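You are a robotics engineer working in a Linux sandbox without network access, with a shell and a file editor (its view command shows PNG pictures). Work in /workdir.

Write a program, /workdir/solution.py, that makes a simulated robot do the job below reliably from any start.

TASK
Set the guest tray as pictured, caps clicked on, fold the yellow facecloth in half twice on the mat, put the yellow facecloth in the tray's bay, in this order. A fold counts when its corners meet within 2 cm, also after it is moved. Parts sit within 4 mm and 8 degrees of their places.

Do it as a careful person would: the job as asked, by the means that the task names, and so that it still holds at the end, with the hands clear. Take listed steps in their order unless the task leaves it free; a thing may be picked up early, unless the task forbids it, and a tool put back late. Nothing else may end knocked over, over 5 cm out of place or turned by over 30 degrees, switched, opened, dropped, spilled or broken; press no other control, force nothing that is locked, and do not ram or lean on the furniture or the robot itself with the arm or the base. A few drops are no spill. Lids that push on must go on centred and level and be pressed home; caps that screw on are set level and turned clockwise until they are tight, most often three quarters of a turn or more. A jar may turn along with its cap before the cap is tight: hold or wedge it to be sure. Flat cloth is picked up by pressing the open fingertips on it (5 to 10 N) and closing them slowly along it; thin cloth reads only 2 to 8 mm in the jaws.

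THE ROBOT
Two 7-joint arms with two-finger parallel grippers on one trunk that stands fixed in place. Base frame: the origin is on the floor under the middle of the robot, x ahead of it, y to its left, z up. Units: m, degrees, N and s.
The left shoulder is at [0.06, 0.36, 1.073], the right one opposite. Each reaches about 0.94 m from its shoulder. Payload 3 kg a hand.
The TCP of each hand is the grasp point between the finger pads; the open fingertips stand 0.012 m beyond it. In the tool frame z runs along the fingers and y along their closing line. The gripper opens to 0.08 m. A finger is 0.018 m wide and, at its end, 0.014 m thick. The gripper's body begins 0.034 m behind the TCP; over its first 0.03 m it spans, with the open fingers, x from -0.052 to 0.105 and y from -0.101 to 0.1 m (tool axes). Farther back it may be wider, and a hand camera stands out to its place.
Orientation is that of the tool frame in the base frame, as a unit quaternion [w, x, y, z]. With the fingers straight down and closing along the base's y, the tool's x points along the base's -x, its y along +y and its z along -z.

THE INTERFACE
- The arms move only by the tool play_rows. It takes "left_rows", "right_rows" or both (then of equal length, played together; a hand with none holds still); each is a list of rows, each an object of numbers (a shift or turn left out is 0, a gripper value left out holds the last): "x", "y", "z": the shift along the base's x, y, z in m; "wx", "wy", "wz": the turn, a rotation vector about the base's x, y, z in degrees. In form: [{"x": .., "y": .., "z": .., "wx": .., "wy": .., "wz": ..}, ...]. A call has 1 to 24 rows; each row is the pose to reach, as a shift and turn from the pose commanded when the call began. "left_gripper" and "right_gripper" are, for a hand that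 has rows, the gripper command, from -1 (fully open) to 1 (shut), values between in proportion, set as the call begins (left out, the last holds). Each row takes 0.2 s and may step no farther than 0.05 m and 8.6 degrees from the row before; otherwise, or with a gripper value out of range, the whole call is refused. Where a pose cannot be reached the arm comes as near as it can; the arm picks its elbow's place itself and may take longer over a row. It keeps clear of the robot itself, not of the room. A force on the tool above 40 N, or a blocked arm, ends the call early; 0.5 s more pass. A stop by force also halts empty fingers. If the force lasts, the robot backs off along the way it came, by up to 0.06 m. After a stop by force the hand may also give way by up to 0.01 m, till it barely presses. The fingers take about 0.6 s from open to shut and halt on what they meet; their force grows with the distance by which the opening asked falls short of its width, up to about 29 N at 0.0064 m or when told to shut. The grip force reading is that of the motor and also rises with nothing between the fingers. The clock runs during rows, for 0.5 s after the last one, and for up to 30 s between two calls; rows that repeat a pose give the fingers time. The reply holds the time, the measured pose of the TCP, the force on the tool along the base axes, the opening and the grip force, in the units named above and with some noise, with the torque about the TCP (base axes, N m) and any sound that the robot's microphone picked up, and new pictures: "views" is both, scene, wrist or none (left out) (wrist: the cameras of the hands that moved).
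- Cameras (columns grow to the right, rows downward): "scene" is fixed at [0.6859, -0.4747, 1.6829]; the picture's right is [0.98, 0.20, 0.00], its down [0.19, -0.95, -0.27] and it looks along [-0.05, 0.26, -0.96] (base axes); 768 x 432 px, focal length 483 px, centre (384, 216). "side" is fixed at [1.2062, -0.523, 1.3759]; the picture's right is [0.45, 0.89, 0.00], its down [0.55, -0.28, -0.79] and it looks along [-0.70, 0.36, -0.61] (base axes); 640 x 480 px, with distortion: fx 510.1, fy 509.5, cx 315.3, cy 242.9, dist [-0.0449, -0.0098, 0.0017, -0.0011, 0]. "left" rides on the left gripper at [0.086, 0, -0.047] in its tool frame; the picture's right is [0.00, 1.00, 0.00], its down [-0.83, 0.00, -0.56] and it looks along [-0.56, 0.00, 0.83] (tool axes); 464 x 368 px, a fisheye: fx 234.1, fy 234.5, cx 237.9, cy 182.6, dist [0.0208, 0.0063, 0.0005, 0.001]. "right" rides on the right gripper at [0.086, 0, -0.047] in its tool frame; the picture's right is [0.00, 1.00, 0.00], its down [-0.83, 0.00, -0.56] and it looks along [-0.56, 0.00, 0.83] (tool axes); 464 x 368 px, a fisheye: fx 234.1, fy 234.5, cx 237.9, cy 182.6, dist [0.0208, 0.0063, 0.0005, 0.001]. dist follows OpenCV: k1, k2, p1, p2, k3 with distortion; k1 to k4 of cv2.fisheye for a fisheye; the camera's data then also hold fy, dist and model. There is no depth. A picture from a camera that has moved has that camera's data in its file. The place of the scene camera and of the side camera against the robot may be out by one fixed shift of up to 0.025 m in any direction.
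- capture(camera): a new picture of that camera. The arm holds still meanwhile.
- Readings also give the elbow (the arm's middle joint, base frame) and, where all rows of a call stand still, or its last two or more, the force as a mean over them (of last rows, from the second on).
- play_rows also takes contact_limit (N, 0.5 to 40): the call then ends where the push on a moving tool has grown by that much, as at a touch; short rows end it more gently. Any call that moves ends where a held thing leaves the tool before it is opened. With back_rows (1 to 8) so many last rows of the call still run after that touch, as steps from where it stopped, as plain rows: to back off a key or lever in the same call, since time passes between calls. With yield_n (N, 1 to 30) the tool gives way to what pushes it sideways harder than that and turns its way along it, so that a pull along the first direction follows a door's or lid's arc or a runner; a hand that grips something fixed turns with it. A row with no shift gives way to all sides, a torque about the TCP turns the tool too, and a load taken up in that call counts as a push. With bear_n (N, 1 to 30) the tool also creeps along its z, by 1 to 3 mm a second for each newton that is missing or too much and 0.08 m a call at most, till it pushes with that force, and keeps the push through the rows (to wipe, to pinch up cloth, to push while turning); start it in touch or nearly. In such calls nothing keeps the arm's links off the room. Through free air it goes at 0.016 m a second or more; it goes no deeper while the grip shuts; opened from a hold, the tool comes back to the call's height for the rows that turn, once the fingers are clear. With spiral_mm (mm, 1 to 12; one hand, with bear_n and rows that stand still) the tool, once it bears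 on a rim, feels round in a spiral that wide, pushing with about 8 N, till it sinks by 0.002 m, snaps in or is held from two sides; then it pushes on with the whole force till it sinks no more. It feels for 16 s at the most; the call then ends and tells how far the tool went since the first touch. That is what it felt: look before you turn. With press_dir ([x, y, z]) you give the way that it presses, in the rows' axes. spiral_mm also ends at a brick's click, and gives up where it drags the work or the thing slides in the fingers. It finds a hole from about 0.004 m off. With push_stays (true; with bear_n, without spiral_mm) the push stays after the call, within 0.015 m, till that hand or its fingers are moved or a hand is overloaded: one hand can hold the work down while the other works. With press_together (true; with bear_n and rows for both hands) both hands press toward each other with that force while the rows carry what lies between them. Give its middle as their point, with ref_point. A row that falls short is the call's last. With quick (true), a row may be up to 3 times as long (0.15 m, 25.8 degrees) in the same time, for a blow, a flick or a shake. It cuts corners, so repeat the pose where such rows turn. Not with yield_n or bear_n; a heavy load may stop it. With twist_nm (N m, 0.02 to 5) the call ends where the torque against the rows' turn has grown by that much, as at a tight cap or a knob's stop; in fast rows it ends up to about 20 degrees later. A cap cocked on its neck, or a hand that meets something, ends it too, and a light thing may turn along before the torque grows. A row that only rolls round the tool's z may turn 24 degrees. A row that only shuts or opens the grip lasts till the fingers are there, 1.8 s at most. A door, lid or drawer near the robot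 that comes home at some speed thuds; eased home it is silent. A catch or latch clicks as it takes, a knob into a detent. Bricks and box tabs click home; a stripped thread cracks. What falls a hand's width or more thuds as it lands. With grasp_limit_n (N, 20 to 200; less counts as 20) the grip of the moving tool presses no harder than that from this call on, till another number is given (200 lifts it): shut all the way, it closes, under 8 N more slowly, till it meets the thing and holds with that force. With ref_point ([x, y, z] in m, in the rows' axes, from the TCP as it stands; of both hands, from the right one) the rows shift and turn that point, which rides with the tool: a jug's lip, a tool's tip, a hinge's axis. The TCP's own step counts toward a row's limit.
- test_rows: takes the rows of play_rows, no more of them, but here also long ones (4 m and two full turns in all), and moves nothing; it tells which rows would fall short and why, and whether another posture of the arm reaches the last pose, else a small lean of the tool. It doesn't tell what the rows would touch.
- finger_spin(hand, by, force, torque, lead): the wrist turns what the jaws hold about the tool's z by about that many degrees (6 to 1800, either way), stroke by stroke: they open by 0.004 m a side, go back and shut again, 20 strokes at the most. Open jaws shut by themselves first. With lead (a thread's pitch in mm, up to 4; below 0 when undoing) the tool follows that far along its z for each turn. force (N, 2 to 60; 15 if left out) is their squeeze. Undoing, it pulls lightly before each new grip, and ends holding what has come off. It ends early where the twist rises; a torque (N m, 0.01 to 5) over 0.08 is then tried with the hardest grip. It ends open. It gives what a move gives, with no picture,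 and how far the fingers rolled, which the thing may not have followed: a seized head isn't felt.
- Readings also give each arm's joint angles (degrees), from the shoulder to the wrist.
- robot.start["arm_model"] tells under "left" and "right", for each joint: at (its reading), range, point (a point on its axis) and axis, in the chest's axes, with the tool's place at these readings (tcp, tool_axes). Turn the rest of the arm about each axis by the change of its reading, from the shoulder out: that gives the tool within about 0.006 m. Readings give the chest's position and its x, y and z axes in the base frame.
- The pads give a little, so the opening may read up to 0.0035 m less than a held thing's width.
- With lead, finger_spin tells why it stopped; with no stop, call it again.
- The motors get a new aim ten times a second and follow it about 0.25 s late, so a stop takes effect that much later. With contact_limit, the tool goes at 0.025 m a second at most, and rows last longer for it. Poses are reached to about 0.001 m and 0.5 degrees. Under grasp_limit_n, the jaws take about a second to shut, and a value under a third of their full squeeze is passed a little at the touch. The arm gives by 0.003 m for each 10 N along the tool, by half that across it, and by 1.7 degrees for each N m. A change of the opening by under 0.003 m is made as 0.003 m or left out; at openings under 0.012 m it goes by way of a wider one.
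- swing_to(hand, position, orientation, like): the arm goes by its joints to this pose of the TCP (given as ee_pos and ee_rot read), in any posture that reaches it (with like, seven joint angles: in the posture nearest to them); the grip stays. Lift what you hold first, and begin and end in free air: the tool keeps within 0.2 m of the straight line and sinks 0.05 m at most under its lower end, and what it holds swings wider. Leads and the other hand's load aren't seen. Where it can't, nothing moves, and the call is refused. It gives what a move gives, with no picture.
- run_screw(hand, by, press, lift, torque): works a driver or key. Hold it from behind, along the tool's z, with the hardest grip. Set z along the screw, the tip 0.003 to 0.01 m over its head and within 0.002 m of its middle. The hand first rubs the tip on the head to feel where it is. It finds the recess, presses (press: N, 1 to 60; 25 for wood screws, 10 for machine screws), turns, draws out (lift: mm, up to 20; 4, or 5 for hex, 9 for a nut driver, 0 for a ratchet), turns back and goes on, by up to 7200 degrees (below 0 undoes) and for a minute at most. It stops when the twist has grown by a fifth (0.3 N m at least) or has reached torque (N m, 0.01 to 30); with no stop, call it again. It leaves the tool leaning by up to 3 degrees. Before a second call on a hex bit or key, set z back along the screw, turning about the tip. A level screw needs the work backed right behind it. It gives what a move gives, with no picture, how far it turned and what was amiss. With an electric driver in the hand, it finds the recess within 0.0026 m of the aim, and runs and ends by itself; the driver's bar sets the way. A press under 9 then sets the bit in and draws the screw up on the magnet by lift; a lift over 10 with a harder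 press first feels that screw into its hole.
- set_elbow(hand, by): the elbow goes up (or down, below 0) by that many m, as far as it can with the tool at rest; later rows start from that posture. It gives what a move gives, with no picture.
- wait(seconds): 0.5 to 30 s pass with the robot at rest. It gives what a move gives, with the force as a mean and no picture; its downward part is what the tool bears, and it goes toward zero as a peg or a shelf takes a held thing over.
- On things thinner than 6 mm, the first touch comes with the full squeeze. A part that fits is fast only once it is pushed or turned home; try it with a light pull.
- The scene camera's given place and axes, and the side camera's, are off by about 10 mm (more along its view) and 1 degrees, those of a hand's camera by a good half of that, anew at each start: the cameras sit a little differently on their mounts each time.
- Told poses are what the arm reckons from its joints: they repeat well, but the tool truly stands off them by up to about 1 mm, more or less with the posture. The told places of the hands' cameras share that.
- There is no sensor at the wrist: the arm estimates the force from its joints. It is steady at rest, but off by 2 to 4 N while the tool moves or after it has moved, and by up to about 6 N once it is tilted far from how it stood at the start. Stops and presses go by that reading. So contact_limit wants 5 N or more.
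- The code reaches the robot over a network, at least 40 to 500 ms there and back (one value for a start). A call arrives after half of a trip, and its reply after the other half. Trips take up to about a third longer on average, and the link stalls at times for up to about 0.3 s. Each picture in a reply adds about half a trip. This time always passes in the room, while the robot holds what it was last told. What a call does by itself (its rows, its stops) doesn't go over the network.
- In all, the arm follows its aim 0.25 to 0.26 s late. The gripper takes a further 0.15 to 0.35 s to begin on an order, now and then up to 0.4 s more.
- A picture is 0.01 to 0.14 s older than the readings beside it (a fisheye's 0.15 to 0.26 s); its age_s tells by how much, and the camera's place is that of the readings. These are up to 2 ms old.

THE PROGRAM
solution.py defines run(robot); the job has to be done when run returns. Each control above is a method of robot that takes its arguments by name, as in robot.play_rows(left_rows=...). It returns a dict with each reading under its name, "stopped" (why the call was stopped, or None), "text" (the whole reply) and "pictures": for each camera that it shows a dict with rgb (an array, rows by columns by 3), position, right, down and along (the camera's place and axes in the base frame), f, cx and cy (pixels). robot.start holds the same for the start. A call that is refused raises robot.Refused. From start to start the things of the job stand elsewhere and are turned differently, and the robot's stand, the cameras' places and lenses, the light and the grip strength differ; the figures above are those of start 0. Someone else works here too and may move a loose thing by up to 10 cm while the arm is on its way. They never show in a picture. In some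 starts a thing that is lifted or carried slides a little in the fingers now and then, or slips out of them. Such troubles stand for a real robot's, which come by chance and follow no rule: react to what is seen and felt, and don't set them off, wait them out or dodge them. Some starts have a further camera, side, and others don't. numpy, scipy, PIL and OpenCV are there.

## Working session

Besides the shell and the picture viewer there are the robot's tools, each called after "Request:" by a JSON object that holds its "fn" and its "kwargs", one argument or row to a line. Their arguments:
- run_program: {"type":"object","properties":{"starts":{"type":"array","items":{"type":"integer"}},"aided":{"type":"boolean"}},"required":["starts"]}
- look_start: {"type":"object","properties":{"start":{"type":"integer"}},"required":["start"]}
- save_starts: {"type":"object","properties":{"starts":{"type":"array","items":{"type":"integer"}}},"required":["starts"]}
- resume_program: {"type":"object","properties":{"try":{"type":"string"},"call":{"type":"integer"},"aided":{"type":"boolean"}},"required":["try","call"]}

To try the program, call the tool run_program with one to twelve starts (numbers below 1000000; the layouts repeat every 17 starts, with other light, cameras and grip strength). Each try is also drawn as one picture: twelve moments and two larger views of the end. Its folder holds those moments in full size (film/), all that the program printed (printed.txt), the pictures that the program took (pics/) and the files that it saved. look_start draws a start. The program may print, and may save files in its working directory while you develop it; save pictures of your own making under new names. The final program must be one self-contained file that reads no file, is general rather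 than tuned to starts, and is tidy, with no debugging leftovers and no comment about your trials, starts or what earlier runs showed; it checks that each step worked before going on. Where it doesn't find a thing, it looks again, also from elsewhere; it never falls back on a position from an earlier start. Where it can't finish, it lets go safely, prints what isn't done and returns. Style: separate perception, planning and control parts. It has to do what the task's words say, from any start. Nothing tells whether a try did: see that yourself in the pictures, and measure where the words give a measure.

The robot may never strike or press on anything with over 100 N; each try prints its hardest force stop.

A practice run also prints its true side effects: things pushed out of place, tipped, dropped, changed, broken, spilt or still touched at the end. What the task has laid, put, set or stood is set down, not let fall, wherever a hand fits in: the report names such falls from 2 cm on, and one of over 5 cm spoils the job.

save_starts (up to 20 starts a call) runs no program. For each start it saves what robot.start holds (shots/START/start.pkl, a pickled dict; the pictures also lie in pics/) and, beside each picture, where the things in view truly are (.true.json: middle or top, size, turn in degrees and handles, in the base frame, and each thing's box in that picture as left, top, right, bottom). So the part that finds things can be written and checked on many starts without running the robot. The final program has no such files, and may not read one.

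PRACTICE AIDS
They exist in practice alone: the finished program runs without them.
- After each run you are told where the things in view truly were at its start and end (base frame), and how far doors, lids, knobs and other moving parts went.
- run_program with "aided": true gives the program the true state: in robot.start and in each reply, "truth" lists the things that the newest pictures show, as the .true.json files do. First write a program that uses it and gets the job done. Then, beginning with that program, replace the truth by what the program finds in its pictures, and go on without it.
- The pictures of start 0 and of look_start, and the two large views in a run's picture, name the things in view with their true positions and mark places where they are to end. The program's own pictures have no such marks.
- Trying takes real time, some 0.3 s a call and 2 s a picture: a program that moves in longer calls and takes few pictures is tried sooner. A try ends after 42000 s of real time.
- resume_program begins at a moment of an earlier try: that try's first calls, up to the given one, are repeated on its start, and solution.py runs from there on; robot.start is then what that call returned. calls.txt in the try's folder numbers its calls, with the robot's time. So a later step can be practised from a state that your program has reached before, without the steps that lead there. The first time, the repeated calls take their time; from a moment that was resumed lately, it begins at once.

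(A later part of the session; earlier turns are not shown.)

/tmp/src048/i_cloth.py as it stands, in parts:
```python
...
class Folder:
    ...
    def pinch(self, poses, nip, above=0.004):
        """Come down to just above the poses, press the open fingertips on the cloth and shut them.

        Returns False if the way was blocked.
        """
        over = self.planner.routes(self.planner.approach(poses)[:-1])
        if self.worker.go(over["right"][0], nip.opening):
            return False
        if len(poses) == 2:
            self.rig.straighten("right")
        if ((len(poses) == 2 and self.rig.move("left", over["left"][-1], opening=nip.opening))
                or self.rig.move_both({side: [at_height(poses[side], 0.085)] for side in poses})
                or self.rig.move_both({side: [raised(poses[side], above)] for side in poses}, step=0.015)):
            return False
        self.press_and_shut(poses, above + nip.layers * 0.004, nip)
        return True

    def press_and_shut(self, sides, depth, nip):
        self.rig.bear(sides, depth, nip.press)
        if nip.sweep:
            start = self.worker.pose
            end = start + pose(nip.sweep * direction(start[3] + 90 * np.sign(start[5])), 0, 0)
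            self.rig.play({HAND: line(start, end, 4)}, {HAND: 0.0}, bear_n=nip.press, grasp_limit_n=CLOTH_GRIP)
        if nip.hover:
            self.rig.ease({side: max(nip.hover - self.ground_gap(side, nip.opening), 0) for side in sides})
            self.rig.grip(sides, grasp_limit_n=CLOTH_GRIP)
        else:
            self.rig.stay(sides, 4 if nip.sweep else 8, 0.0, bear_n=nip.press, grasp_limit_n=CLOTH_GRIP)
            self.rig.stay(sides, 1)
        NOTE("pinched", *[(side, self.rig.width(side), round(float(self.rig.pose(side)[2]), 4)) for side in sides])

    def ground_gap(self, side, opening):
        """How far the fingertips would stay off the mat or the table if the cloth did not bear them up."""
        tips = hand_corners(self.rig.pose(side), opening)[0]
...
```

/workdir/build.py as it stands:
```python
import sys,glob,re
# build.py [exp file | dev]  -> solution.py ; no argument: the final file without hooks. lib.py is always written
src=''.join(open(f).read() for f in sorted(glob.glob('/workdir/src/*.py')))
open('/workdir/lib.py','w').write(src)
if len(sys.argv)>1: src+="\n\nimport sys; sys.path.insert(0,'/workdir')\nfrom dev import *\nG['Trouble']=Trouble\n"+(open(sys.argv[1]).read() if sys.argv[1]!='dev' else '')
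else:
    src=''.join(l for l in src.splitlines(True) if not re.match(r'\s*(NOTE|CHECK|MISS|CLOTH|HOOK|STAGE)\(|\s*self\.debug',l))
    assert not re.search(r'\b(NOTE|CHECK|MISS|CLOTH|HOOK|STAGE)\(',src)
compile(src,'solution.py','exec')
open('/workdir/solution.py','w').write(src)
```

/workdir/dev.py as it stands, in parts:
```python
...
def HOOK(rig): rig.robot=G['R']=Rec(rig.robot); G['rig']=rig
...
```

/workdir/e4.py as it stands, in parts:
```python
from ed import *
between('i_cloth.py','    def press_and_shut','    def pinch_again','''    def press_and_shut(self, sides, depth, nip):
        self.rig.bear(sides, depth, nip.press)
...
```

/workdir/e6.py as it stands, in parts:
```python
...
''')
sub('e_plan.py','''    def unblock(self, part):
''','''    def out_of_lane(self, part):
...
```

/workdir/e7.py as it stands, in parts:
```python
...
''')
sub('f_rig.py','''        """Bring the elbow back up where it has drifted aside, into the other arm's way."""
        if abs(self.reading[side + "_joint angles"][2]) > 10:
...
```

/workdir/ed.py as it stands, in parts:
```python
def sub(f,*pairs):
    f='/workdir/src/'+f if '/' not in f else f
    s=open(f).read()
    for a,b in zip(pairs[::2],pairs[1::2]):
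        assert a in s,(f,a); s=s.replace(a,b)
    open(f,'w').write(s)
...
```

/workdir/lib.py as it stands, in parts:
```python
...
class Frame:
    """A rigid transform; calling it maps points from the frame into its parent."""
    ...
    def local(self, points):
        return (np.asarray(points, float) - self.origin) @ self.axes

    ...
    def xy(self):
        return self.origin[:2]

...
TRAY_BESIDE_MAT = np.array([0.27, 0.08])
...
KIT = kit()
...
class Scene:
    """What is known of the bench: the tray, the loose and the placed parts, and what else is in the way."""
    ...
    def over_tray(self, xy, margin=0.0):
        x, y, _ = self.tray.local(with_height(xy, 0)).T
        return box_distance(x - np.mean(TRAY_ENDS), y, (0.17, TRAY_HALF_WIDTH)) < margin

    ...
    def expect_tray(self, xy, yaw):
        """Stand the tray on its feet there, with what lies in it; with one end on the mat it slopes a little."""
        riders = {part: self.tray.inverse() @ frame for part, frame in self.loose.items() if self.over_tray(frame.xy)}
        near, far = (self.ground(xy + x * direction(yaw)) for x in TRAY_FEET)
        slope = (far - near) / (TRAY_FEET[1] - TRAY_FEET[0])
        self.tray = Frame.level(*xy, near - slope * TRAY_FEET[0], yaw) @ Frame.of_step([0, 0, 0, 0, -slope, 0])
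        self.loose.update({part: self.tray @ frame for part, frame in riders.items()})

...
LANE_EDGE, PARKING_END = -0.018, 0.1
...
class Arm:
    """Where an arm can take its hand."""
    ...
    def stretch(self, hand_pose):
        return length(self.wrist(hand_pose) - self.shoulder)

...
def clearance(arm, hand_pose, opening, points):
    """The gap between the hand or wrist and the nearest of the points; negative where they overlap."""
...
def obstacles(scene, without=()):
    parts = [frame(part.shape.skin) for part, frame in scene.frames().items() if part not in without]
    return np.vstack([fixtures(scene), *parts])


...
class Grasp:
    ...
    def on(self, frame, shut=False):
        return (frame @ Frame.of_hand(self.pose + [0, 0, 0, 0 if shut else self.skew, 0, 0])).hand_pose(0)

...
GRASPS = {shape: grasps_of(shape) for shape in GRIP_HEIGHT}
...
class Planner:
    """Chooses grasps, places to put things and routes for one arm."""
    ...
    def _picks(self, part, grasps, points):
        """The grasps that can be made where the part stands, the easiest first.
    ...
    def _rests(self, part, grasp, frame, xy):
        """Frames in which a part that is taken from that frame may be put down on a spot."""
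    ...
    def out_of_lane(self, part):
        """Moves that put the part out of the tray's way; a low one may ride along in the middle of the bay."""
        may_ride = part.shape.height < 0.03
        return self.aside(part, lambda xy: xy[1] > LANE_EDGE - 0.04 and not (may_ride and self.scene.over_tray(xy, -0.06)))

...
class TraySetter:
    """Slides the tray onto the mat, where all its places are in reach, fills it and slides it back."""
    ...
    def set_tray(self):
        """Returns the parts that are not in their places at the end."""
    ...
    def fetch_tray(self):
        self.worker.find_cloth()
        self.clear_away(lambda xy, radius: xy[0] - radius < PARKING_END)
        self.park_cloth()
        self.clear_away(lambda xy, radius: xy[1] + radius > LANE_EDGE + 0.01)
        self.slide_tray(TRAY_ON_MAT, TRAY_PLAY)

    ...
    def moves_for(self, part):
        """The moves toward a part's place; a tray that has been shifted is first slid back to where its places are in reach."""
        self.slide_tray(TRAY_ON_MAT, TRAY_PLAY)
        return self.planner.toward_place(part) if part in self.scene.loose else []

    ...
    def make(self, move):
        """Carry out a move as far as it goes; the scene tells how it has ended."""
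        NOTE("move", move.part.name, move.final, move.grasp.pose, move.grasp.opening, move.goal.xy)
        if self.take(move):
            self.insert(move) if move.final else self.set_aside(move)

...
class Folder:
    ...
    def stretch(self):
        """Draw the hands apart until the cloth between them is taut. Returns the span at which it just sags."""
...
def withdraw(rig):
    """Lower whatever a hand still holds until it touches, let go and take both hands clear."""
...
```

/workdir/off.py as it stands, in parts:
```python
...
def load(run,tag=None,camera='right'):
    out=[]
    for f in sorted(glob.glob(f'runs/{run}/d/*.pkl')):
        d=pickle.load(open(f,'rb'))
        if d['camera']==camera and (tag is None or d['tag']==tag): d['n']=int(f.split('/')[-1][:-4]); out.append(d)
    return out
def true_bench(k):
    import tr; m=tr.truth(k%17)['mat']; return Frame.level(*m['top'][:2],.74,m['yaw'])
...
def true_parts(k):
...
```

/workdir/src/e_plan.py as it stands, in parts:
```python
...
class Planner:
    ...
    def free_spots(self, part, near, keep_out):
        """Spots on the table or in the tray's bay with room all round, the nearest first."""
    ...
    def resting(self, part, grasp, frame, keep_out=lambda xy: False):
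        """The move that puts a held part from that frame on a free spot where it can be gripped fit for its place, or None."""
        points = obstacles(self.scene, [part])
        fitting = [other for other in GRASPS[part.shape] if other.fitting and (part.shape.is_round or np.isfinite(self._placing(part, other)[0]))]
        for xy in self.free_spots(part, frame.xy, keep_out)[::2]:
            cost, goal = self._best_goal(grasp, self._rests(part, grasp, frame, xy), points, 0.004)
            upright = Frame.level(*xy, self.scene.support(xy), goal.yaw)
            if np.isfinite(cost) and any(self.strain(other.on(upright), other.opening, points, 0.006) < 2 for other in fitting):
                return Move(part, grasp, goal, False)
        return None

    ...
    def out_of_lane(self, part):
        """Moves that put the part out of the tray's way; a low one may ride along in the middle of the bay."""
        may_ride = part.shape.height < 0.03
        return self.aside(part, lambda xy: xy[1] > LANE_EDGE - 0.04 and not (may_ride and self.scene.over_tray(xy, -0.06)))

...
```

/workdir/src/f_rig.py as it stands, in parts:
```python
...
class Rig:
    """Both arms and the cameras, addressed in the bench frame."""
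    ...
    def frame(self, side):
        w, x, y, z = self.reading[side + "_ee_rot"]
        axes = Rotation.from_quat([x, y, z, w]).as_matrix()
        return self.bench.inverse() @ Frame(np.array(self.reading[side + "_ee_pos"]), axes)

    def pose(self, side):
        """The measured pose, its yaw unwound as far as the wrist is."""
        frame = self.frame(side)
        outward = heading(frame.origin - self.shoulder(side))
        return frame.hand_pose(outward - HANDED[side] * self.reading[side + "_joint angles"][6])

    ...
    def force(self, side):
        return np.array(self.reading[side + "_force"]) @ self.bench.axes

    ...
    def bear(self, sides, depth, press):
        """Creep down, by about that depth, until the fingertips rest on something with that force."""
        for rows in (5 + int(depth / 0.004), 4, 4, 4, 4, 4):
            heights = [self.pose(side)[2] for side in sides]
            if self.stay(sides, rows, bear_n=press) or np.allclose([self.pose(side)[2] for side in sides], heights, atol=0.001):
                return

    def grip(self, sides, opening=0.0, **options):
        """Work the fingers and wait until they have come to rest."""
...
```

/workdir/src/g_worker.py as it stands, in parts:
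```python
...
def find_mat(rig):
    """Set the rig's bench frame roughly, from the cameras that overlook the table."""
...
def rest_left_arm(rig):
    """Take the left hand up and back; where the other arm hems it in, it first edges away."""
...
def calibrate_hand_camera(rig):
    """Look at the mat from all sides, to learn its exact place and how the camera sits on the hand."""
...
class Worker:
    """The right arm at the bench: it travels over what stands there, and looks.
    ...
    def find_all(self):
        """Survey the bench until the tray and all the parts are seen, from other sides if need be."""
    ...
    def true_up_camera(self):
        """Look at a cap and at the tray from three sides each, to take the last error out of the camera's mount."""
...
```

```bash
cd /workdir && cat > e8.py <<'E'
from ed import *
sub('f_rig.py','''until the fingertips rest on something with that force."""
''','''until the fingertips rest on something with that force. Tells whether the arms stayed free."""
''','''atol=0.001):
                return
''','''atol=0.001):
                break
        return not self.reading["stopped"] and "leant" not in self.reading["text"]
''')
sub('i_cloth.py','''        self.press_and_shut(poses, above + nip.layers * 0.004, nip)
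        return True
''','''        return self.press_and_shut(poses, above + nip.layers * 0.004, nip)
''','''        self.rig.bear(sides, depth, nip.press)
        if nip.sweep:
''','''        if not self.rig.bear(sides, depth, nip.press):
            return False
        if nip.sweep:
''',''' for side in sides])

    def ground_gap''',''' for side in sides])
        return True

    def ground_gap''')
E
./py e8.py; python build.py exp/rep.py; grep -h "bear_n': \(8\|10\|12\)}" runs/04[2-7]*/log.txt | grep -c . ; grep "bear_n': \(8\|10\|12\)}" runs/04[2-7]*/log.txt | grep "STOP\|leant" | sed -E 's/\{.*g[0-9]+ //' | cut -c1-200
```

```text
4352
runs/042_start58/log.txt: #693 n=4 t=1469.5 STOP stopped in row 2 (left hand): the force on the tool passed its limit at 40 N (the readings are from after the stop); the commanded pose is now the meas
runs/043_start73/log.txt: #899 n=12 t=1819.7 STOP stopped in row 12 (right hand): the force on the tool passed its limit at 40 N (the readings are from after the stop); the commanded pose is now the m
runs/044_start100/log.txt: #694 n=4 t=1519.2 STOP stopped in row 2 (right hand): the force on the tool passed its limit at 40 N (the readings are from after the stop); the commanded pose is now the me
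runs/044_start100/log.txt: #741 n=12 t=1626.3 STOP stopped in row 11 (left hand): the force on the tool passed its limit at 40 N (the readings are from after the stop); the commanded pose is now the m
runs/044_start86/log.txt: #730 n=12 t=1504.0 STOP stopped in row 11 (right hand): the arm was blocked; the commanded pose is now the measured one the right forearm leant on something, up to 40 N | har
runs/044_start86/log.txt: #734 n=10 t=1510.3 STOP stopped in row 1 (left hand): the arm was blocked (arm near the other arm); the commanded pose is now the measured one hardest press of base, trunk or
runs/044_start86/log.txt: #749 n=12 t=1539.0  the right forearm leant on something, up to 22 N | hardest press of base, trunk or arm so far: 43 N | stops so far: 7, the hardest at 73 N
runs/044_start86/log.txt: #750 n=4 t=1540.4 STOP stopped in row 4 (right hand): the arm was blocked (forearm on the other arm); the commanded pose is now the measured one the right forearm leant on so
runs/044_start86/log.txt: #754 n=10 t=1546.9 STOP stopped in row 10 (right hand): the arm was blocked (arm near the other arm); the commanded pose is now the measured one hardest press of base, trunk 
runs/044_start87/log.txt: #1484 n=4 t=3428.9 STOP stopped in row 2 (right hand): the force on the tool passed its limit at 40 N (the readings are from after the stop); the commanded pose is now the me
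runs/044_start90/log.txt: #604 n=4 t=1384.3 STOP stopped in row 2 (right hand): the force on the tool passed its limit at 40 N (the readings are from after the stop); the commanded pose is now the mea
runs/044_start95/log.txt: #835 n=4 t=1929.0 STOP stopped in row 4 (right hand): the force on the tool passed its limit at 40 N (the readings are from after the stop); the commanded pose is now the mea
runs/045_start102/log.txt: #381 n=4 t=806.1 STOP stopped in row 4 (right hand): the force on the tool passed its limit at 40 N (the readings are from after the stop); the commanded pose is now the mea
runs/045_start103/log.txt: #517 n=10 t=1032.0 STOP stopped in row 7 (left hand): the force on the tool passed its limit at 40 N (the readings are from after the stop); the commanded pose is now the me
```

Request:
{"fn": "resume_program", "kwargs": {
  "try": "048_start117",
  "call": 370
}}

```text
start 117: the program ran to its end; ended at 858 s after 28 calls; force stops 0; side effects: none; picture: runs/050_start117/film.png
truly, at the start (base frame, m): soap dish middle [0.937, -0.234, 0.749], turned 6.0 degrees; soap rest middle [0.907, -0.311, 0.746], turned -4.0 degrees; guest soap middle [0.824, -0.327, 0.749], turned 63.0 degrees; cotton pot middle [0.824, -0.213, 0.763], turned -9.0 degrees; pot lid middle [0.752, -0.321, 0.749], turned 153.0 degrees; shampoo bottle middle [0.542, -0.351, 0.78], turned -165.0 degrees; lotion bottle middle [0.708, -0.247, 0.78], turned 25.0 degrees; shower gel bottle middle [0.761, -0.247, 0.78], turned 3.0 degrees; bath oil bottle middle [0.594, -0.205, 0.78], turned -2.0 degrees; bottle cap middle [0.596, -0.331, 0.748], turned -6.0 degrees; bottle cap middle [0.646, -0.333, 0.748], turned -37.0 degrees; bottle cap middle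 [0.607, -0.285, 0.748], turned -3.0 degrees; bottle cap middle [0.653, -0.273, 0.748], turned -102.0 degrees; yellow facecloth middle [0.428, -0.187, 0.766], its own corners [[0.373, -0.27, 0.756], [0.431, -0.212, 0.746], [0.574, -0.168, 0.754], [0.359, -0.246, 0.769]], 30% lying open; mat top [0.415, -0.164, 0.743], turned 0.0 degrees; tray's bay top [0.685, -0.084, 0.748], turned 0.0 degrees
truly, at the end (base frame, m): soap dish middle [0.816, -0.124, 0.757], turned 0.0 degrees; soap rest middle [0.817, -0.125, 0.758], turned 0.0 degrees; guest soap middle [0.814, -0.125, 0.773], turned -1.0 degrees; cotton pot middle [0.898, -0.125, 0.771], turned 20.0 degrees; pot lid middle [0.898, -0.125, 0.796], turned -163.0 degrees; shampoo bottle middle [0.792, -0.034, 0.788], turned -121.0 degrees; lotion bottle middle [0.833, -0.035, 0.788], turned -19.0 degrees; shower gel bottle middle [0.873, -0.035, 0.788], turned -57.0 degrees; bath oil bottle middle [0.914, -0.034, 0.788], turned -61.0 degrees; bottle cap middle [0.792, -0.034, 0.825], turned -22.0 degrees; bottle cap middle [0.833, -0.035, 0.825], turned -81.0 degrees; bottle cap middle [0.873, -0.035, 0.825], turned -34.0 degrees; bottle cap middle [0.914, -0.034, 0.825], turned -135.0 degrees; yellow facecloth middle [0.413, -0.183, 0.752], its own corners [[0.565, -0.269, 0.746], [0.427, -0.098, 0.746], [0.277, -0.083, 0.748], [0.316, -0.313, 0.759]], 71% lying open; mat top [0.415, -0.164, 0.743], turned 0.0 degrees; tray's bay top [0.682, -0.084, 0.748], turned 0.0 degrees
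clock: 793.4
left_ee_pos: [0.2844, -0.0853, 0.9007]
left_ee_rot: [-0.001, 0.406, 0.914, -0.002]
left_force: [-0.5, -0.4, -1.6]
left_ft_torque: [-0.05, -0.04, 0.06]
left_gripper_width: 0.0602
left_finger_force: 0.2
left_joint angles: [-3.9, 19.2, 65.7, 136.4, -28.0, 38.8, 35.2]
left_elbow: [0.201, 0.2941, 1.3599]
left hand out of reach, approached as far as the arm can: row 3 (row 3: the arm would meet the other arm; short by 0.012 m and 0.0 degrees)
right_ee_pos: [0.4221, -0.2238, 0.9151]
right_ee_rot: [-0.005, 0.916, -0.402, -0.001]
right_force: [0.4, 0.9, 0.8]
right_ft_torque: [-0.06, 0.18, -0.05]
right_gripper_width: 0.0597
right_finger_force: 0.0
right_joint angles: [9.2, -11.4, 12.2, 158.2, 5.5, 32.8, -116.1]
right_elbow: [0.0731, -0.3401, 1.399]
left joints allow a turn about the tool's z of: [40.0, -10.0]
right joints allow a turn about the tool's z of: [0.0, -100.0]
chest position: [0.0004, -0.0, 1.0731]
chest axes: [[1.0, 0.0, -0.0003], [0.0, 1.0, 0.0], [0.0003, 0.0, 1.0]]
```

```bash
cd /workdir; grep -v "miss" runs/050_start117/log.txt | cut -c1-200 | head -22; grep -c "leant\|STOP" runs/050_start117/log.txt; grep "out of reach\|REFUSED" runs/050_start117/log.txt | cut -c1-60
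```

```text
 #1 n=16 t=794.9  l [0.2834, -0.0861, 0.902] F[0.2, 0.3, -0.8] w60.2 g0  left hand out of reach, approached as far as the arm can: row 1 (row 1: the arm would meet the other arm; short by 0.04 m and 0
   J ([-3.9, 19.1, 65.9, 136.3, -27.8, 39.0, 35.1], [0.2001, 0.2941, 1.361], [-0.132, 0.078, 0.162, -47.905, -0.012, -0.256]) ([9.1, -11.5, 12.1, 158.1, 5.4, 32.9, -116.2], [0.0731, -0.3401, 1.399], [
 #2 n=2 t=796.3  l [0.2879, -0.0249, 0.9303] F[-0.1, 0.3, -0.7] w60.2 g0  
   J ([-48.1, 12.6, 105.9, 146.1, -19.4, 38.9, 32.9], [0.1501, 0.342, 1.386], [-0.127, 0.139, 0.19, -40.606, 0.04, -0.107]) ([9.1, -11.5, 12.1, 158.1, 5.5, 32.9, -116.2], [0.0731, -0.3401, 1.399], [0.
 #3 n=15 t=800.7  l [0.3207, 0.3994, 1.1295] F[-0.6, 0.3, -0.7] w60.2 g0  
   J ([-122.5, 80.9, 141.1, 151.4, -39.9, 103.2, 48.1], [-0.0591, 0.642, 1.1861], [-0.094, 0.564, 0.389, 8.714, 0.246, 0.211]) ([9.1, -11.5, 12.1, 158.1, 5.5, 32.9, -116.2], [0.0731, -0.3401, 1.399], 
 #4 n=1 t=802.3  l [0.3208, 0.3994, 1.1295] F[1.0, 0.1, -1.1] w60.2 g0  
   J ([-122.5, 81.0, 141.1, 151.4, -39.9, 103.2, 48.1], [-0.0591, 0.642, 1.1861], [-0.094, 0.564, 0.389, 8.714, 0.246, 0.211]) ([9.2, -11.5, 12.1, 158.1, 5.5, 32.9, -116.2], [0.0731, -0.3401, 1.399], 
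 #5 swing_to t=808.0 {'hand': 'left', 'position': [0.6039197252534638, 0.44221986636602617, 1.1295], 'orientation': [np.float64(0.0), np.float64(-0.07600422811994335), np.float64(0.9971074953624066), 
 #6 n=8 t=810.4  l [0.3199, 0.4003, 1.1298] F[0.4, -0.1, -0.6] w60.2 g0  
   J ([-8.3, -56.4, -0.4, 155.6, -0.3, 80.6, -0.1], [-0.155, 0.329, 1.3168], [-0.095, 0.565, 0.39, 8.486, 0.22, -0.131]) ([9.2, -11.5, 12.1, 158.1, 5.5, 32.9, -116.2], [0.0731, -0.3401, 1.399], [0.007
 #7 n=17 t=814.5 {'right_gripper': -1.0} r [0.4366, -0.1278, 1.0166] F[1.9, -0.2, 0.0] w79.6 g0  
   J ([-8.3, -56.2, -0.4, 155.5, -0.2, 80.7, -0.1], [-0.1541, 0.329, 1.3172], [-0.094, 0.565, 0.39, 8.486, -0.008, -0.114]) ([0.6, -6.6, 35.2, 131.5, -9.6, 69.6, -35.8], [0.0902, -0.312, 1.3951], [0.0
 #8 capture right 
 #9 test every row is in reach
> grip ('left', [-0.157, 0.076, 0.018, -45.537, 0.0, 0.0]) ('right', [-0.014, -0.077, 0.018, 134.463, 0.0, 0.0])
> rank 0
 #10 n=13 t=818.4 {'right_gripper': -0.1} r [0.4013, -0.2412, 1.0196] F[0.4, 1.4, 0.0] w43.5 g0  
   J ([-8.3, -56.2, -0.4, 155.5, -0.2, 80.7, -0.1], [-0.1541, 0.329, 1.3172], [-0.094, 0.564, 0.39, 8.486, -0.008, -0.114]) ([13.1, -29.8, 6.2, 156.1, 3.8, 53.6, -118.4], [-0.0261, -0.3708, 1.388], [-
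 #11 n=13 t=821.6 {'left_gripper': -0.1} l [0.2579, -0.0877, 1.0203] F[-0.9, 1.0, 0.1] w44.3 g0  
   J ([16.2, -9.5, 49.0, 133.6, 8.9, 53.2, 13.9], [0.0439, 0.3, 1.394], [-0.157, 0.077, 0.28, -45.649, -0.15, 0.061]) ([13.1, -29.8, 6.2, 156.1, 3.7, 53.6, -118.3], [-0.0261, -0.3708, 1.388], [-0.014,
 #12 n=5 t=823.3  l [0.2575, -0.0893, 0.8261] F[-0.9, 0.9, 0.5] w44.3 g0 r [0.4007, -0.2409, 0.8252] F[0.0, 1.5, 1.8] w43.5 g0  
1
 #1 n=16 t=794.9  l [0.2834, -0.0861, 0.902] F[0.2, 0.3, -0.
```

```bash
cd /workdir && cat > e8.py <<'E'
from ed import *
sub('f_rig.py','''        return not self.reading["stopped"] and "leant" not in self.reading["text"]
''','''        return not any(sign in self.reading["text"] for sign in ("blocked", "leant"))
''')
E
./py e8.py; ls exp; grep -n "def STAGE" -A8 dev.py; cat > exp/half.py <<'E'
def run(robot):
    rig=Rig(robot); HOOK(rig)
    find_mat(rig); rest_left_arm(rig); calibrate_hand_camera(rig)
    w=Worker(rig); t=TraySetter(w); print([p.name for p in t.set_tray()]); withdraw(rig)
E
python build.py exp/half.py
```

```text
cl.py
cloth1.py
collect.py
drop.py
fold1.py
hov.py
loop.py
loopt.py
pinch1.py
queue
rep.py
slide1.py
spread1.py
study.py
topple.py
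tray.py
tray1.py
x.py
38:def STAGE(name):
39-    log('> STAGE',name)
40-    if G.get('stop')==name: raise G['Trouble']('dev stop')
41-def fmt(a):
42-    if isinstance(a,np.ndarray): return np.array2string(a,precision=4,suppress_small=True,max_line_width=300)
43-    if isinstance(a,(float,np.floating)): return '%.4f'%a
44-    return str(a)
45-def NOTE(*a):
46-    log('>',*map(fmt,a))
```

Request:
{"fn": "run_program", "kwargs": {
  "starts": [118]
}}

```text
start 118: the program ran to its end; ended at 566 s after 261 calls; force stops 1, the hardest at 40 N; side effects: none; picture: runs/051_start118/film.png
truly, at the start (base frame, m): soap dish middle [0.841, -0.445, 0.749], turned -54.0 degrees; soap rest middle [0.773, -0.48, 0.746], turned -47.0 degrees; guest soap middle [0.714, -0.427, 0.749], turned 39.0 degrees; cotton pot middle [0.764, -0.367, 0.763], turned -56.0 degrees; pot lid middle [0.657, -0.335, 0.749], turned 127.0 degrees; shampoo bottle middle [0.665, -0.256, 0.78], turned -45.0 degrees; lotion bottle middle [0.714, -0.294, 0.78], turned -48.0 degrees; shower gel bottle middle [0.734, -0.539, 0.78], turned 77.0 degrees; bath oil bottle middle [0.599, -0.228, 0.78], turned -58.0 degrees; bottle cap middle [0.651, -0.409, 0.748], turned 38.0 degrees; bottle cap middle [0.607, -0.296, 0.748], turned 146.0 degrees; bottle cap middle [0.574, -0.341, 0.748], turned -127.0 degrees; bottle cap middle [0.447, -0.237, 0.748], turned -4.0 degrees; yellow facecloth middle [0.501, -0.046, 0.766], its own corners [[0.402, -0.074, 0.755], [0.486, -0.066, 0.746], [0.622, -0.131, 0.768], [0.41, -0.041, 0.766]], 30% lying open; mat top [0.531, -0.056, 0.743], turned -45.0 degrees; tray's bay top [0.778, -0.19, 0.748], turned -45.0 degrees
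truly, at the end (base frame, m): soap dish middle [0.844, -0.311, 0.757], turned -45.0 degrees; soap rest middle [0.844, -0.312, 0.758], turned -45.0 degrees; guest soap middle [0.845, -0.311, 0.773], turned 135.0 degrees; cotton pot middle [0.904, -0.369, 0.771], turned -56.0 degrees; pot lid middle [0.904, -0.369, 0.796], turned 142.0 degrees; shampoo bottle middle [0.891, -0.229, 0.788], turned 16.0 degrees; lotion bottle middle [0.92, -0.258, 0.788], turned 41.0 degrees; shower gel bottle middle [0.949, -0.287, 0.788], turned -177.0 degrees; bath oil bottle middle [0.978, -0.315, 0.788], turned 17.0 degrees; bottle cap middle [0.891, -0.229, 0.825], turned 114.0 degrees; bottle cap middle [0.92, -0.258, 0.825], turned -109.0 degrees; bottle cap middle [0.949, -0.287, 0.825], turned -66.0 degrees; bottle cap middle [0.978, -0.315, 0.825], turned 41.0 degrees; yellow facecloth middle [0.386, -0.064, 0.765], its own corners [[0.289, -0.069, 0.77], [0.38, -0.092, 0.746], [0.465, -0.177, 0.752], [0.313, -0.013, 0.749]], 31% lying open; mat top [0.531, -0.056, 0.743], turned -45.0 degrees; tray's bay top [0.777, -0.188, 0.748], turned -45.0 degrees
[]
```

```bash
cd /workdir; grep "^> move\|^> cloth\|STOP.*force on\|seek\|dropped" runs/051_start118/log.txt | cut -c1-220
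```

```text
> cloth 500 335 [-0.118 -0.082] [0.116 0.056]
> cloth 530 0 [-0.178 -0.184] [ 0.032 -0.058]
> move teal bottle True [ 0.     0.     0.055 60.     0.     0.   ] 0.0520 [0.0403 0.1282]
 #75 n=3 t=165.7 {'contact_limit': 7} r [0.651, 0.0066, 0.8221] F[-1.1, -0.1, -1.3] w28.7 g45 STOP stopped in row 3 (right hand): the force on the tool changed by as much as was asked; the commanded pose now lies on the 
> move pink bottle True [ 0.     0.     0.055 90.     0.     0.   ] 0.0520 [0.0811 0.1283]
 #88 n=3 t=193.0 {'contact_limit': 7} r [0.6804, -0.0226, 0.8048] F[-1.2, 1.0, -1.4] w29.4 g44 STOP stopped in row 3 (right hand): the force on the tool passed its limit at 40 N (the readings are from after the stop); th
> move cream bottle True [ 0.     0.     0.055 75.     0.     0.   ] 0.0520 [0.1218 0.1278]
 #101 n=3 t=222.1 {'contact_limit': 7} r [0.7092, -0.0532, 0.8044] F[-0.5, -0.3, 1.6] w29.4 g44 STOP stopped in row 3 (right hand): the force on the tool changed by as much as was asked; the commanded pose now lies on th
> move orange bottle True [  0.      0.      0.055 105.      0.      0.   ] 0.0520 [0.1624 0.1276]
> move teal cap True [ 0.      0.      0.0165 75.      0.      0.    ] 0.0460 [0.0407 0.1268]
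> move pink cap True [ 0.      0.      0.0165 45.      0.      0.    ] 0.0460 [0.0812 0.1283]
 #140 n=2 t=306.6 {'contact_limit': 7} r [0.6798, -0.0226, 0.8356] F[-0.3, 0.7, 0.1] w23.1 g45 STOP stopped in row 2 (right hand): the force on the tool changed by as much as was asked; the commanded pose now lies on the
> move cream cap True [ 0.      0.      0.0165 90.      0.      0.    ] 0.0460 [0.1226 0.1274]
 #153 n=2 t=334.9 {'contact_limit': 7} r [0.7087, -0.0527, 0.8354] F[0.5, 0.7, -0.9] w22.7 g45 STOP stopped in row 2 (right hand): the force on the tool changed by as much as was asked; the commanded pose now lies on the
> move orange cap True [  0.       0.       0.0165 105.       0.       0.    ] 0.0460 [0.1615 0.1273]
 #167 n=2 t=364.5 {'contact_limit': 7} r [0.7362, -0.0806, 0.835] F[-0.8, -0.2, -0.6] w23.1 g45 STOP stopped in row 2 (right hand): the force on the tool changed by as much as was asked; the commanded pose now lies on th
> move soap dish True [  0.       0.       0.0245 270.       0.       0.    ] 0.0800 [0.0645 0.0384]
> move soap rest True [ 0.      0.      0.0185 90.      0.      0.    ] 0.0780 [0.0642 0.0385]
 #194 n=2 t=422.8 {'contact_limit': 7} r [0.6049, -0.0748, 0.7814] F[-0.5, 0.4, 0.5] w60.5 g45 STOP stopped in row 2 (right hand): the force on the tool changed by as much as was asked; the commanded pose now lies on the
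> move soap False [-0.013   0.      0.0155  0.      0.      0.    ] 0.0540 [ 0.46  -0.138]
> move soap True [  0.       0.       0.0185 270.       0.       0.    ] 0.0660 [0.0642 0.0385]
 #216 n=2 t=468.3 {'contact_limit': 7} r [0.6043, -0.0738, 0.7842] F[-0.9, 0.8, 0.3] w49.0 g45 STOP stopped in row 2 (right hand): the force on the tool changed by as much as was asked; the commanded pose now lies on the
> move cotton pot True [ 0.     0.     0.036 90.     0.     0.   ] 0.0660 [0.1469 0.0379]
> move pot lid True [ 0.     0.     0.017 90.     0.     0.   ] 0.0680 [0.1476 0.0371]
 #240 n=2 t=517.1 {'contact_limit': 7} r [0.6625, -0.1348, 0.8075] F[-0.5, 0.9, -0.2] w44.4 g45 STOP stopped in row 2 (right hand): the force on the tool changed by as much as was asked; the commanded pose now lies on th
```

View /workdir/runs/051_start118/film.png

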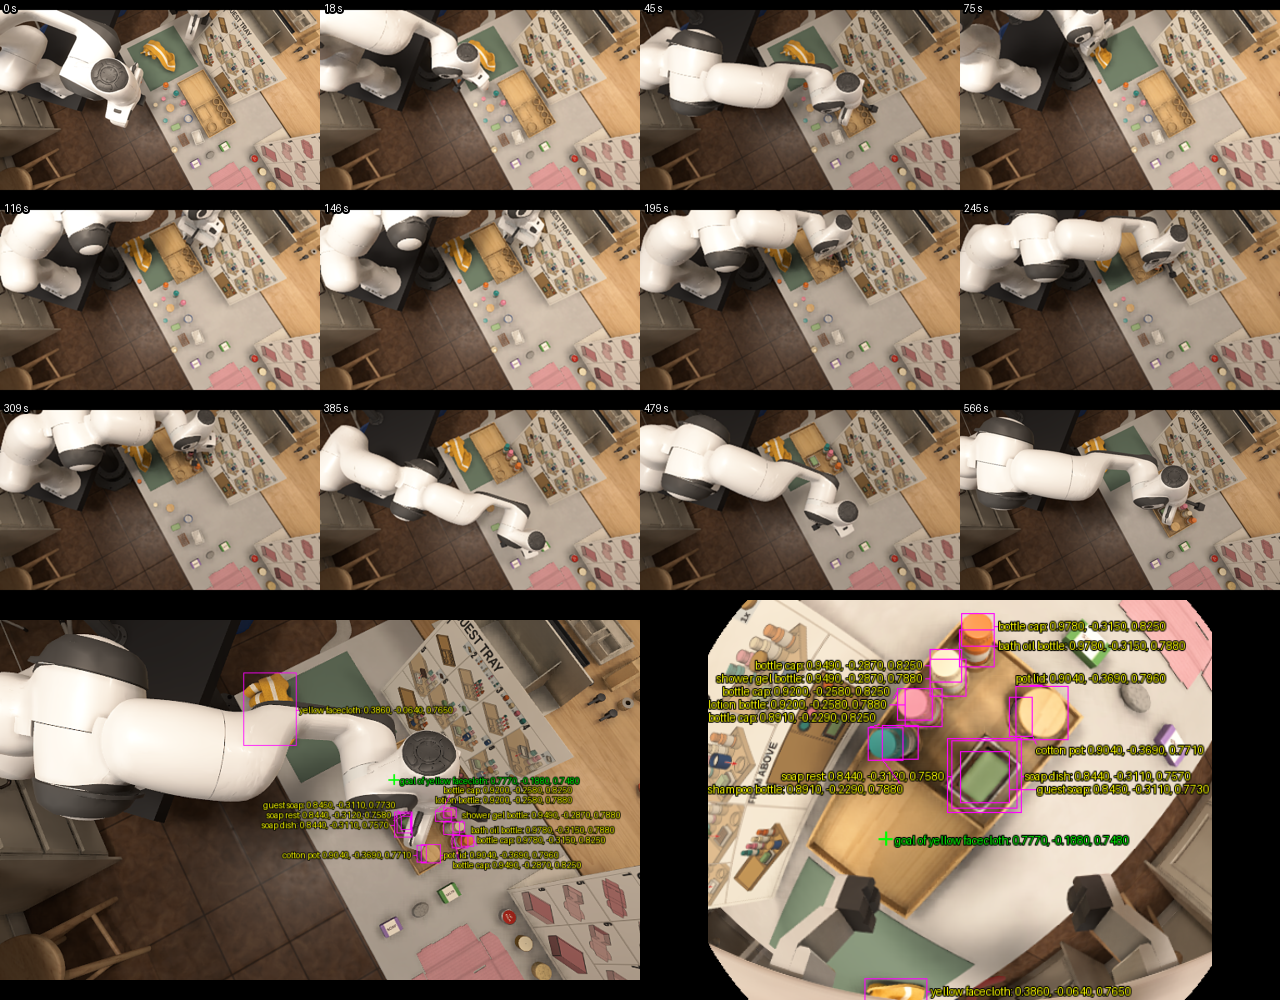

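```bash
cd /workdir && python build.py && cat > a41.py <<'E'
from off import *
import pickle,json,glob
for k in (16,6,15,0,7):
    st=pickle.load(open(f'shots/{k}/start.pkl','rb')); b=true_bench(k)
    chest=Frame(np.array(st['chest position']),np.array(st['chest axes']).T); arm=Arm(b.local(chest(st['arm_model']['right']['point'][0])))
    s=Scene(); s.expect_tray(TRAY_BESIDE_MAT,0); s.loose=true_parts(k); P=Planner(s,arm)
    p=min(s.loose,key=lambda p:s.loose[p].xy[0])
    print(k,p.name,[(m.goal.xy,m.grasp.pose[3]) for m in P.out_of_lane(p)],arm.stretch(pose((.27,.08),.02,0)))
E
./py a41.py; grep -v "miss" runs/051_start118/log.txt | sed -n 20,60p | cut -c1-150; ls runs/051_start118/d | head -30 | tr '\n' ' '
```

```text
16 orange cap [] 0.6586226163271852
6 teal cap [] 0.5767769858401686
15 teal bottle [(array([ 0.28, -0.14]), np.float64(210.0)), (array([ 0.28, -0.14]), np.float64(225.0)), (array([ 0.28, -0.14]), np.float64(195.0)), (array([ 0.28, -0.14]), np.float64(240.0))] 0.6045755681449471
0 teal cap [(array([0.27, 0.08]), np.float64(225.0)), (array([0.27, 0.08]), np.float64(255.0))] 0.6046609339943935
7 cream cap [(array([0.27, 0.08]), np.float64(120.0)), (array([0.27, 0.08]), np.float64(90.0)), (array([0.27, 0.08]), np.float64(135.0))] 0.6259524574436031
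 #17 n=7 t=33.2  r [0.4988, -0.1441, 0.9236] F[-1.0, 2.3, -1.2] w80.1 g0  
 #18 capture right calibrated 0.8998
 #19 n=4 t=35.1  r [0.5789, -0.2315, 0.9234] F[-0.9, 1.5, -1.4] w80.1 g0  
 #20 capture right calibrated 0.8998
 #21 n=8 t=37.9  r [0.6508, -0.3531, 0.9232] F[-0.5, 1.4, -0.6] w80.1 g0  
 #22 capture right calibrated 0.8998
 #23 n=5 t=39.9  r [0.7447, -0.4394, 0.9236] F[-0.1, 1.4, -1.8] w80.1 g0  
 #24 capture right calibrated 0.8998
> tray share 0.9712
 #25 n=7 t=45.3 {'right_gripper': -1.0} r [0.8289, -0.2957, 0.9065] F[-0.5, 1.6, -1.3] w80.1 g0  
 #26 capture right tray share 0.9712
> tray share 0.9472
> tray  [0.2686 0.0802 0.    ]
 #27 n=17 t=49.8 {'right_gripper': -1.0} r [0.5098, -0.0607, 0.9985] F[-0.6, 2.1, -0.7] w80.1 g0  
 #28 capture right tray share 0.9472
> cloth 500 335 [-0.118 -0.082] [0.116 0.056]
 #29 n=13 t=54.1 {'right_gripper': -1.0} r [0.5159, -0.0531, 0.9989] F[-0.8, 0.9, -0.9] w80.1 g0  
 #30 n=13 t=57.5 {'right_gripper': -1.0} r [0.5177, -0.0485, 0.8301] F[-0.2, 0.4, -0.3] w80.1 g0  
 #31 n=4 t=61.1 {'contact_limit': 14} r [0.5181, -0.0476, 0.7589] F[-1.2, 0.5, 1.2] w80.1 g0  
 #32 n=5 t=65.1 {'right_gripper': 0.85} r [0.5193, -0.0482, 0.7592] F[1.5, 0.4, 1.3] w9.5 g19  
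 #33 n=1 t=66.0  r [0.5193, -0.0482, 0.7592] F[1.7, 0.3, 1.4] w9.5 g19  
 #34 n=8 t=68.3  r [0.4045, -0.0701, 0.8004] F[0.7, 0.3, -0.4] w9.1 g19  
 #35 n=2 t=70.5 {'contact_limit': 8} r [0.4048, -0.0704, 0.7644] F[0.0, 1.7, -1.0] w9.1 g19  
 #36 n=5 t=73.0 {'right_gripper': -0.75} r [0.4046, -0.0704, 0.7643] F[-0.2, 1.7, -0.9] w70.3 g0  
 #37 n=5 t=74.7  r [0.4039, -0.0706, 0.8439] F[-0.2, 1.3, -0.9] w70.3 g0  
 #38 n=14 t=78.2 {'right_gripper': -1.0} r [0.4416, -0.0671, 0.998] F[-1.0, 0.6, -1.6] w80.1 g0  
 #39 n=14 t=81.8 {'right_gripper': -1.0} r [0.5095, -0.0606, 0.9983] F[-1.0, 2.2, -1.1] w80.1 g0  
 #40 capture right cloth 500
> cloth 530 0 [-0.178 -0.184] [ 0.032 -0.058]
> tray error [0.3366 0.0022] -0.0663
 #41 n=17 t=86.3 {'right_gripper': 0.25} r [0.7181, -0.1291, 0.8126] F[-0.4, 1.3, -0.7] w30.4 g0  
 #42 n=3 t=89.0 {'contact_limit': 10} r [0.7182, -0.1286, 0.7627] F[-0.1, 0.9, -0.6] w30.4 g0  
 #43 n=5 t=91.1 {'right_gripper': 1.0} r [0.7185, -0.1292, 0.7626] F[-0.2, 0.5, -0.4] w3.8 g45  
 #44 n=1 t=92.0  r [0.7185, -0.1292, 0.7626] F[-0.6, 0.3, -0.7] w3.8 g45  
 #45 n=2 t=93.1  r [0.7183, -0.1296, 0.775] F[2.3, -0.4, -4.5] w3.8 g45  
 #46 n=17 t=107.2 {'contact_limit': 20} r [0.479, 0.1075, 0.7782] F[0.3, 0.6, -4.1] w3.8 g45  
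 #47 n=3 t=108.5 {'contact_limit': 14} r [0.4784, 0.1085, 0.7674] F[-5.8, -0.3, 3.3] w3.8 g45  
 #48 n=5 t=110.9 {'right_gripper': 0.25} r [0.4785, 0.1087, 0.7674] F[-0.7, 0.9, -0.5] w29.7 g0  
 #49 n=4 t=112.4  r [0.4786, 0.1075, 0.8253] F[-0.3, 0.4, -0.7] w29.7 g0  
 #50 n=12 t=115.5 {'right_gripper': -1.0} r [0.6726, -0.0066, 0.9039] F[-0.3, 1.6, -0.7] w79.4 g0  
 #51 capture right tray error [0.3366 0.0022]
001.pkl 006.pkl 008.pkl 010.pkl 012.pkl 014.pkl 016.pkl 018.pkl 020.pkl 022.pkl 024.pkl 026.pkl 028.pkl 040.pkl 051.pkl 054.pkl 056.pkl 058.pkl 060.pkl 063.pkl 065.pkl 067.pkl 069.pkl 074.pkl 080.pkl 082.pkl 087.pkl 092.pkl 094.pkl 100.pkl 
```

```bash
cd /workdir && cat > e8.py <<'E'
from ed import *
sub('e_plan.py','''        for xy in self.free_spots(part, frame.xy, keep_out)[::2]:
''','''        spots = self.free_spots(part, frame.xy, keep_out)
        for xy in spots[::2] + spots[1::2]:
''')
E
./py e8.py; python build.py; time ./py a41.py
```

```text
16 orange cap [] 0.6586226163271852
6 teal cap [(array([0.27, 0.08]), np.float64(45.0)), (array([0.31, 0.08]), np.float64(30.0)), (array([0.27, 0.08]), np.float64(15.0)), (array([0.27, 0.08]), np.float64(0.0))] 0.5767769858401686
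15 teal bottle [(array([ 0.28, -0.14]), np.float64(210.0)), (array([ 0.28, -0.14]), np.float64(225.0)), (array([ 0.28, -0.14]), np.float64(195.0)), (array([ 0.28, -0.14]), np.float64(240.0))] 0.6045755681449471
0 teal cap [(array([0.31, 0.08]), np.float64(240.0)), (array([0.27, 0.08]), np.float64(225.0)), (array([0.27, 0.08]), np.float64(255.0)), (array([0.31, 0.08]), np.float64(270.0))] 0.6046609339943935
7 cream cap [(array([0.27, 0.08]), np.float64(120.0)), (array([0.27, 0.08]), np.float64(90.0)), (array([0.27, 0.08]), np.float64(135.0))] 0.6259524574436031
real	0m3.168s
user	0m3.336s
sys	0m0.032s
```

```bash
cd /workdir && cat > a42.py <<'E'
from off import *
import pickle,json,glob
k=16
st=pickle.load(open(f'shots/{k}/start.pkl','rb')); b=true_bench(k)
chest=Frame(np.array(st['chest position']),np.array(st['chest axes']).T); arm=Arm(b.local(chest(st['arm_model']['right']['point'][0])))
s=Scene(); s.expect_tray(TRAY_BESIDE_MAT,0); s.loose=true_parts(k); P=Planner(s,arm)
p=min(s.loose,key=lambda p:s.loose[p].xy[0]); pts=obstacles(s,[p])
print(P.free_spots(p,s.loose[p].xy,lambda xy: xy[1] > LANE_EDGE - 0.04 and not s.over_tray(xy,-.06)))
for _,g in P._picks(p,GRASPS[p.shape],pts)[:4]:
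  for xy in ((.27,.08),(.23,.08),(.27,.12),(.27,.04)):
    print(g.pose[3],xy,[(round(h[3]),round(clearance(arm,h,.03,pts),3)) for r in P._rests(p,g,s.loose[p],np.array(xy)) for h in [g.on(r)]])
E
./py a42.py
```

```text
[array([ 0.34, -0.12]), array([ 0.34, -0.1 ]), array([ 0.34, -0.08]), array([0.27, 0.08])]
60.0 (0.27, 0.08) [(101, np.float64(-0.002)), (71, np.float64(-0.009)), (131, np.float64(-0.006)), (11, np.float64(0.002)), (-169, np.float64(0.003))]
60.0 (0.23, 0.08) [(101, np.float64(0.006)), (71, np.float64(-0.007)), (131, np.float64(-0.013)), (11, np.float64(0.01)), (-169, np.float64(0.01))]
60.0 (0.27, 0.12) [(101, np.float64(0.015)), (71, np.float64(0.011)), (131, np.float64(-0.003)), (11, np.float64(-0.004)), (-169, np.float64(-0.011))]
60.0 (0.27, 0.04) [(101, np.float64(-0.022)), (71, np.float64(-0.021)), (131, np.float64(-0.022)), (11, np.float64(-0.022)), (-169, np.float64(-0.021))]
75.0 (0.27, 0.08) [(116, np.float64(-0.013)), (86, np.float64(-0.002)), (146, np.float64(-0.021)), (26, np.float64(-0.01)), (-154, np.float64(0.003))]
75.0 (0.23, 0.08) [(116, np.float64(-0.002)), (86, np.float64(-0.003)), (146, np.float64(-0.008)), (26, np.float64(0.001)), (-154, np.float64(0.001))]
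75.0 (0.27, 0.12) [(116, np.float64(0.006)), (86, np.float64(0.024)), (146, np.float64(-0.004)), (26, np.float64(-0.005)), (-154, np.float64(-0.02))]
75.0 (0.27, 0.04) [(116, np.float64(-0.022)), (86, np.float64(-0.021)), (146, np.float64(-0.021)), (26, np.float64(-0.022)), (-154, np.float64(-0.021))]
45.0 (0.27, 0.08) [(86, np.float64(-0.002)), (56, np.float64(-0.019)), (116, np.float64(-0.013)), (-4, np.float64(0.001)), (176, np.float64(0.001))]
45.0 (0.23, 0.08) [(86, np.float64(-0.003)), (56, np.float64(-0.011)), (116, np.float64(-0.002)), (-4, np.float64(0.01)), (176, np.float64(-0.002))]
45.0 (0.27, 0.12) [(86, np.float64(0.024)), (56, np.float64(0.001)), (116, np.float64(0.006)), (-4, np.float64(-0.004)), (176, np.float64(-0.003))]
45.0 (0.27, 0.04) [(86, np.float64(-0.021)), (56, np.float64(-0.021)), (116, np.float64(-0.022)), (-4, np.float64(-0.021)), (176, np.float64(-0.021))]
90.0 (0.27, 0.08) [(131, np.float64(-0.006)), (101, np.float64(-0.002)), (161, np.float64(-0.007)), (41, np.float64(-0.006)), (-139, np.float64(-0.002))]
90.0 (0.23, 0.08) [(131, np.float64(-0.013)), (101, np.float64(0.006)), (161, np.float64(-0.01)), (41, np.float64(-0.009)), (-139, np.float64(0.002))]
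90.0 (0.27, 0.12) [(131, np.float64(-0.003)), (101, np.float64(0.015)), (161, np.float64(-0.003)), (41, np.float64(-0.002)), (-139, np.float64(-0.02))]
90.0 (0.27, 0.04) [(131, np.float64(-0.022)), (101, np.float64(-0.021)), (161, np.float64(-0.021)), (41, np.float64(-0.021)), (-139, np.float64(-0.021))]
```

```bash
cd /workdir && cat > e8.py <<'E'
from ed import *
sub('e_plan.py','self.scene.over_tray(xy, -0.06)','self.scene.over_tray(xy - [0.06, 0])','a low one may ride along in the middle of the bay.','a low one may ride along in the bay, away from the wall that is gripped.')
E
./py e8.py; python build.py; ./py a41.py | head -1; cat > exp/half.py <<'E'
def run(robot):
    rig=Rig(robot); HOOK(rig)
    find_mat(rig); rest_left_arm(rig); calibrate_hand_camera(rig)
    w=Worker(rig); t=TraySetter(w)
    del KIT[8:]
    KIT.extend(ALL[8:]); w.find_all(); t.fetch_tray(); w.true_up_camera()
    for p in (KIT[3],KIT[7]):
        for k in range(3):
            if m:=t.moves_for(p): t.make(m[0])
    print([p.name for p in w.scene.placed]); withdraw(rig)
ALL=list(KIT)
E
python build.py exp/half.py
```

```text
16 orange cap [] 0.6586226163271852
```

Request:
{"fn": "run_program", "kwargs": {
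  "starts": [101],
  "aided": true
}}

```text
start 101: the program ran to its end; ended at 210 s after 104 calls; force stops 0; side effects: none; picture: runs/052_start101/film.png
truly, at the start (base frame, m): soap dish middle [0.841, -0.445, 0.749], turned -54.0 degrees; soap rest middle [0.773, -0.48, 0.746], turned -47.0 degrees; guest soap middle [0.714, -0.427, 0.749], turned 39.0 degrees; cotton pot middle [0.764, -0.367, 0.763], turned -56.0 degrees; pot lid middle [0.657, -0.335, 0.749], turned 127.0 degrees; shampoo bottle middle [0.665, -0.256, 0.78], turned -45.0 degrees; lotion bottle middle [0.714, -0.294, 0.78], turned -48.0 degrees; shower gel bottle middle [0.734, -0.539, 0.78], turned 77.0 degrees; bath oil bottle middle [0.599, -0.228, 0.78], turned -58.0 degrees; bottle cap middle [0.651, -0.409, 0.748], turned 38.0 degrees; bottle cap middle [0.607, -0.296, 0.748], turned 146.0 degrees; bottle cap middle [0.574, -0.341, 0.748], turned -127.0 degrees; bottle cap middle [0.447, -0.237, 0.748], turned -4.0 degrees; yellow facecloth middle [0.501, -0.046, 0.766], its own corners [[0.402, -0.074, 0.755], [0.486, -0.066, 0.746], [0.622, -0.131, 0.768], [0.41, -0.041, 0.766]], 30% lying open; mat top [0.531, -0.056, 0.743], turned -45.0 degrees; tray's bay top [0.778, -0.19, 0.748], turned -45.0 degrees
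truly, at the end (base frame, m): soap dish middle [0.841, -0.445, 0.749], turned -54.0 degrees; soap rest middle [0.773, -0.48, 0.746], turned -47.0 degrees; guest soap middle [0.714, -0.427, 0.749], turned 39.0 degrees; cotton pot middle [0.764, -0.367, 0.763], turned -56.0 degrees; pot lid middle [0.657, -0.335, 0.749], turned 127.0 degrees; shampoo bottle middle [0.665, -0.256, 0.78], turned -45.0 degrees; lotion bottle middle [0.714, -0.294, 0.78], turned -48.0 degrees; shower gel bottle middle [0.734, -0.539, 0.78], turned 77.0 degrees; bath oil bottle middle [0.735, -0.081, 0.789], turned -12.0 degrees; bottle cap middle [0.651, -0.409, 0.748], turned 38.0 degrees; bottle cap middle [0.607, -0.296, 0.748], turned 146.0 degrees; bottle cap middle [0.574, -0.341, 0.748], turned -127.0 degrees; bottle cap middle [0.736, -0.081, 0.826], turned 70.0 degrees; yellow facecloth middle [0.42, -0.133, 0.763], its own corners [[0.392, -0.01, 0.746], [0.417, -0.132, 0.745], [0.381, -0.251, 0.708], [0.368, -0.093, 0.78]], 32% lying open; mat top [0.531, -0.056, 0.743], turned -45.0 degrees; tray's bay top [0.536, 0.048, 0.751], turned -45.0 degrees
['orange bottle', 'orange cap']
```

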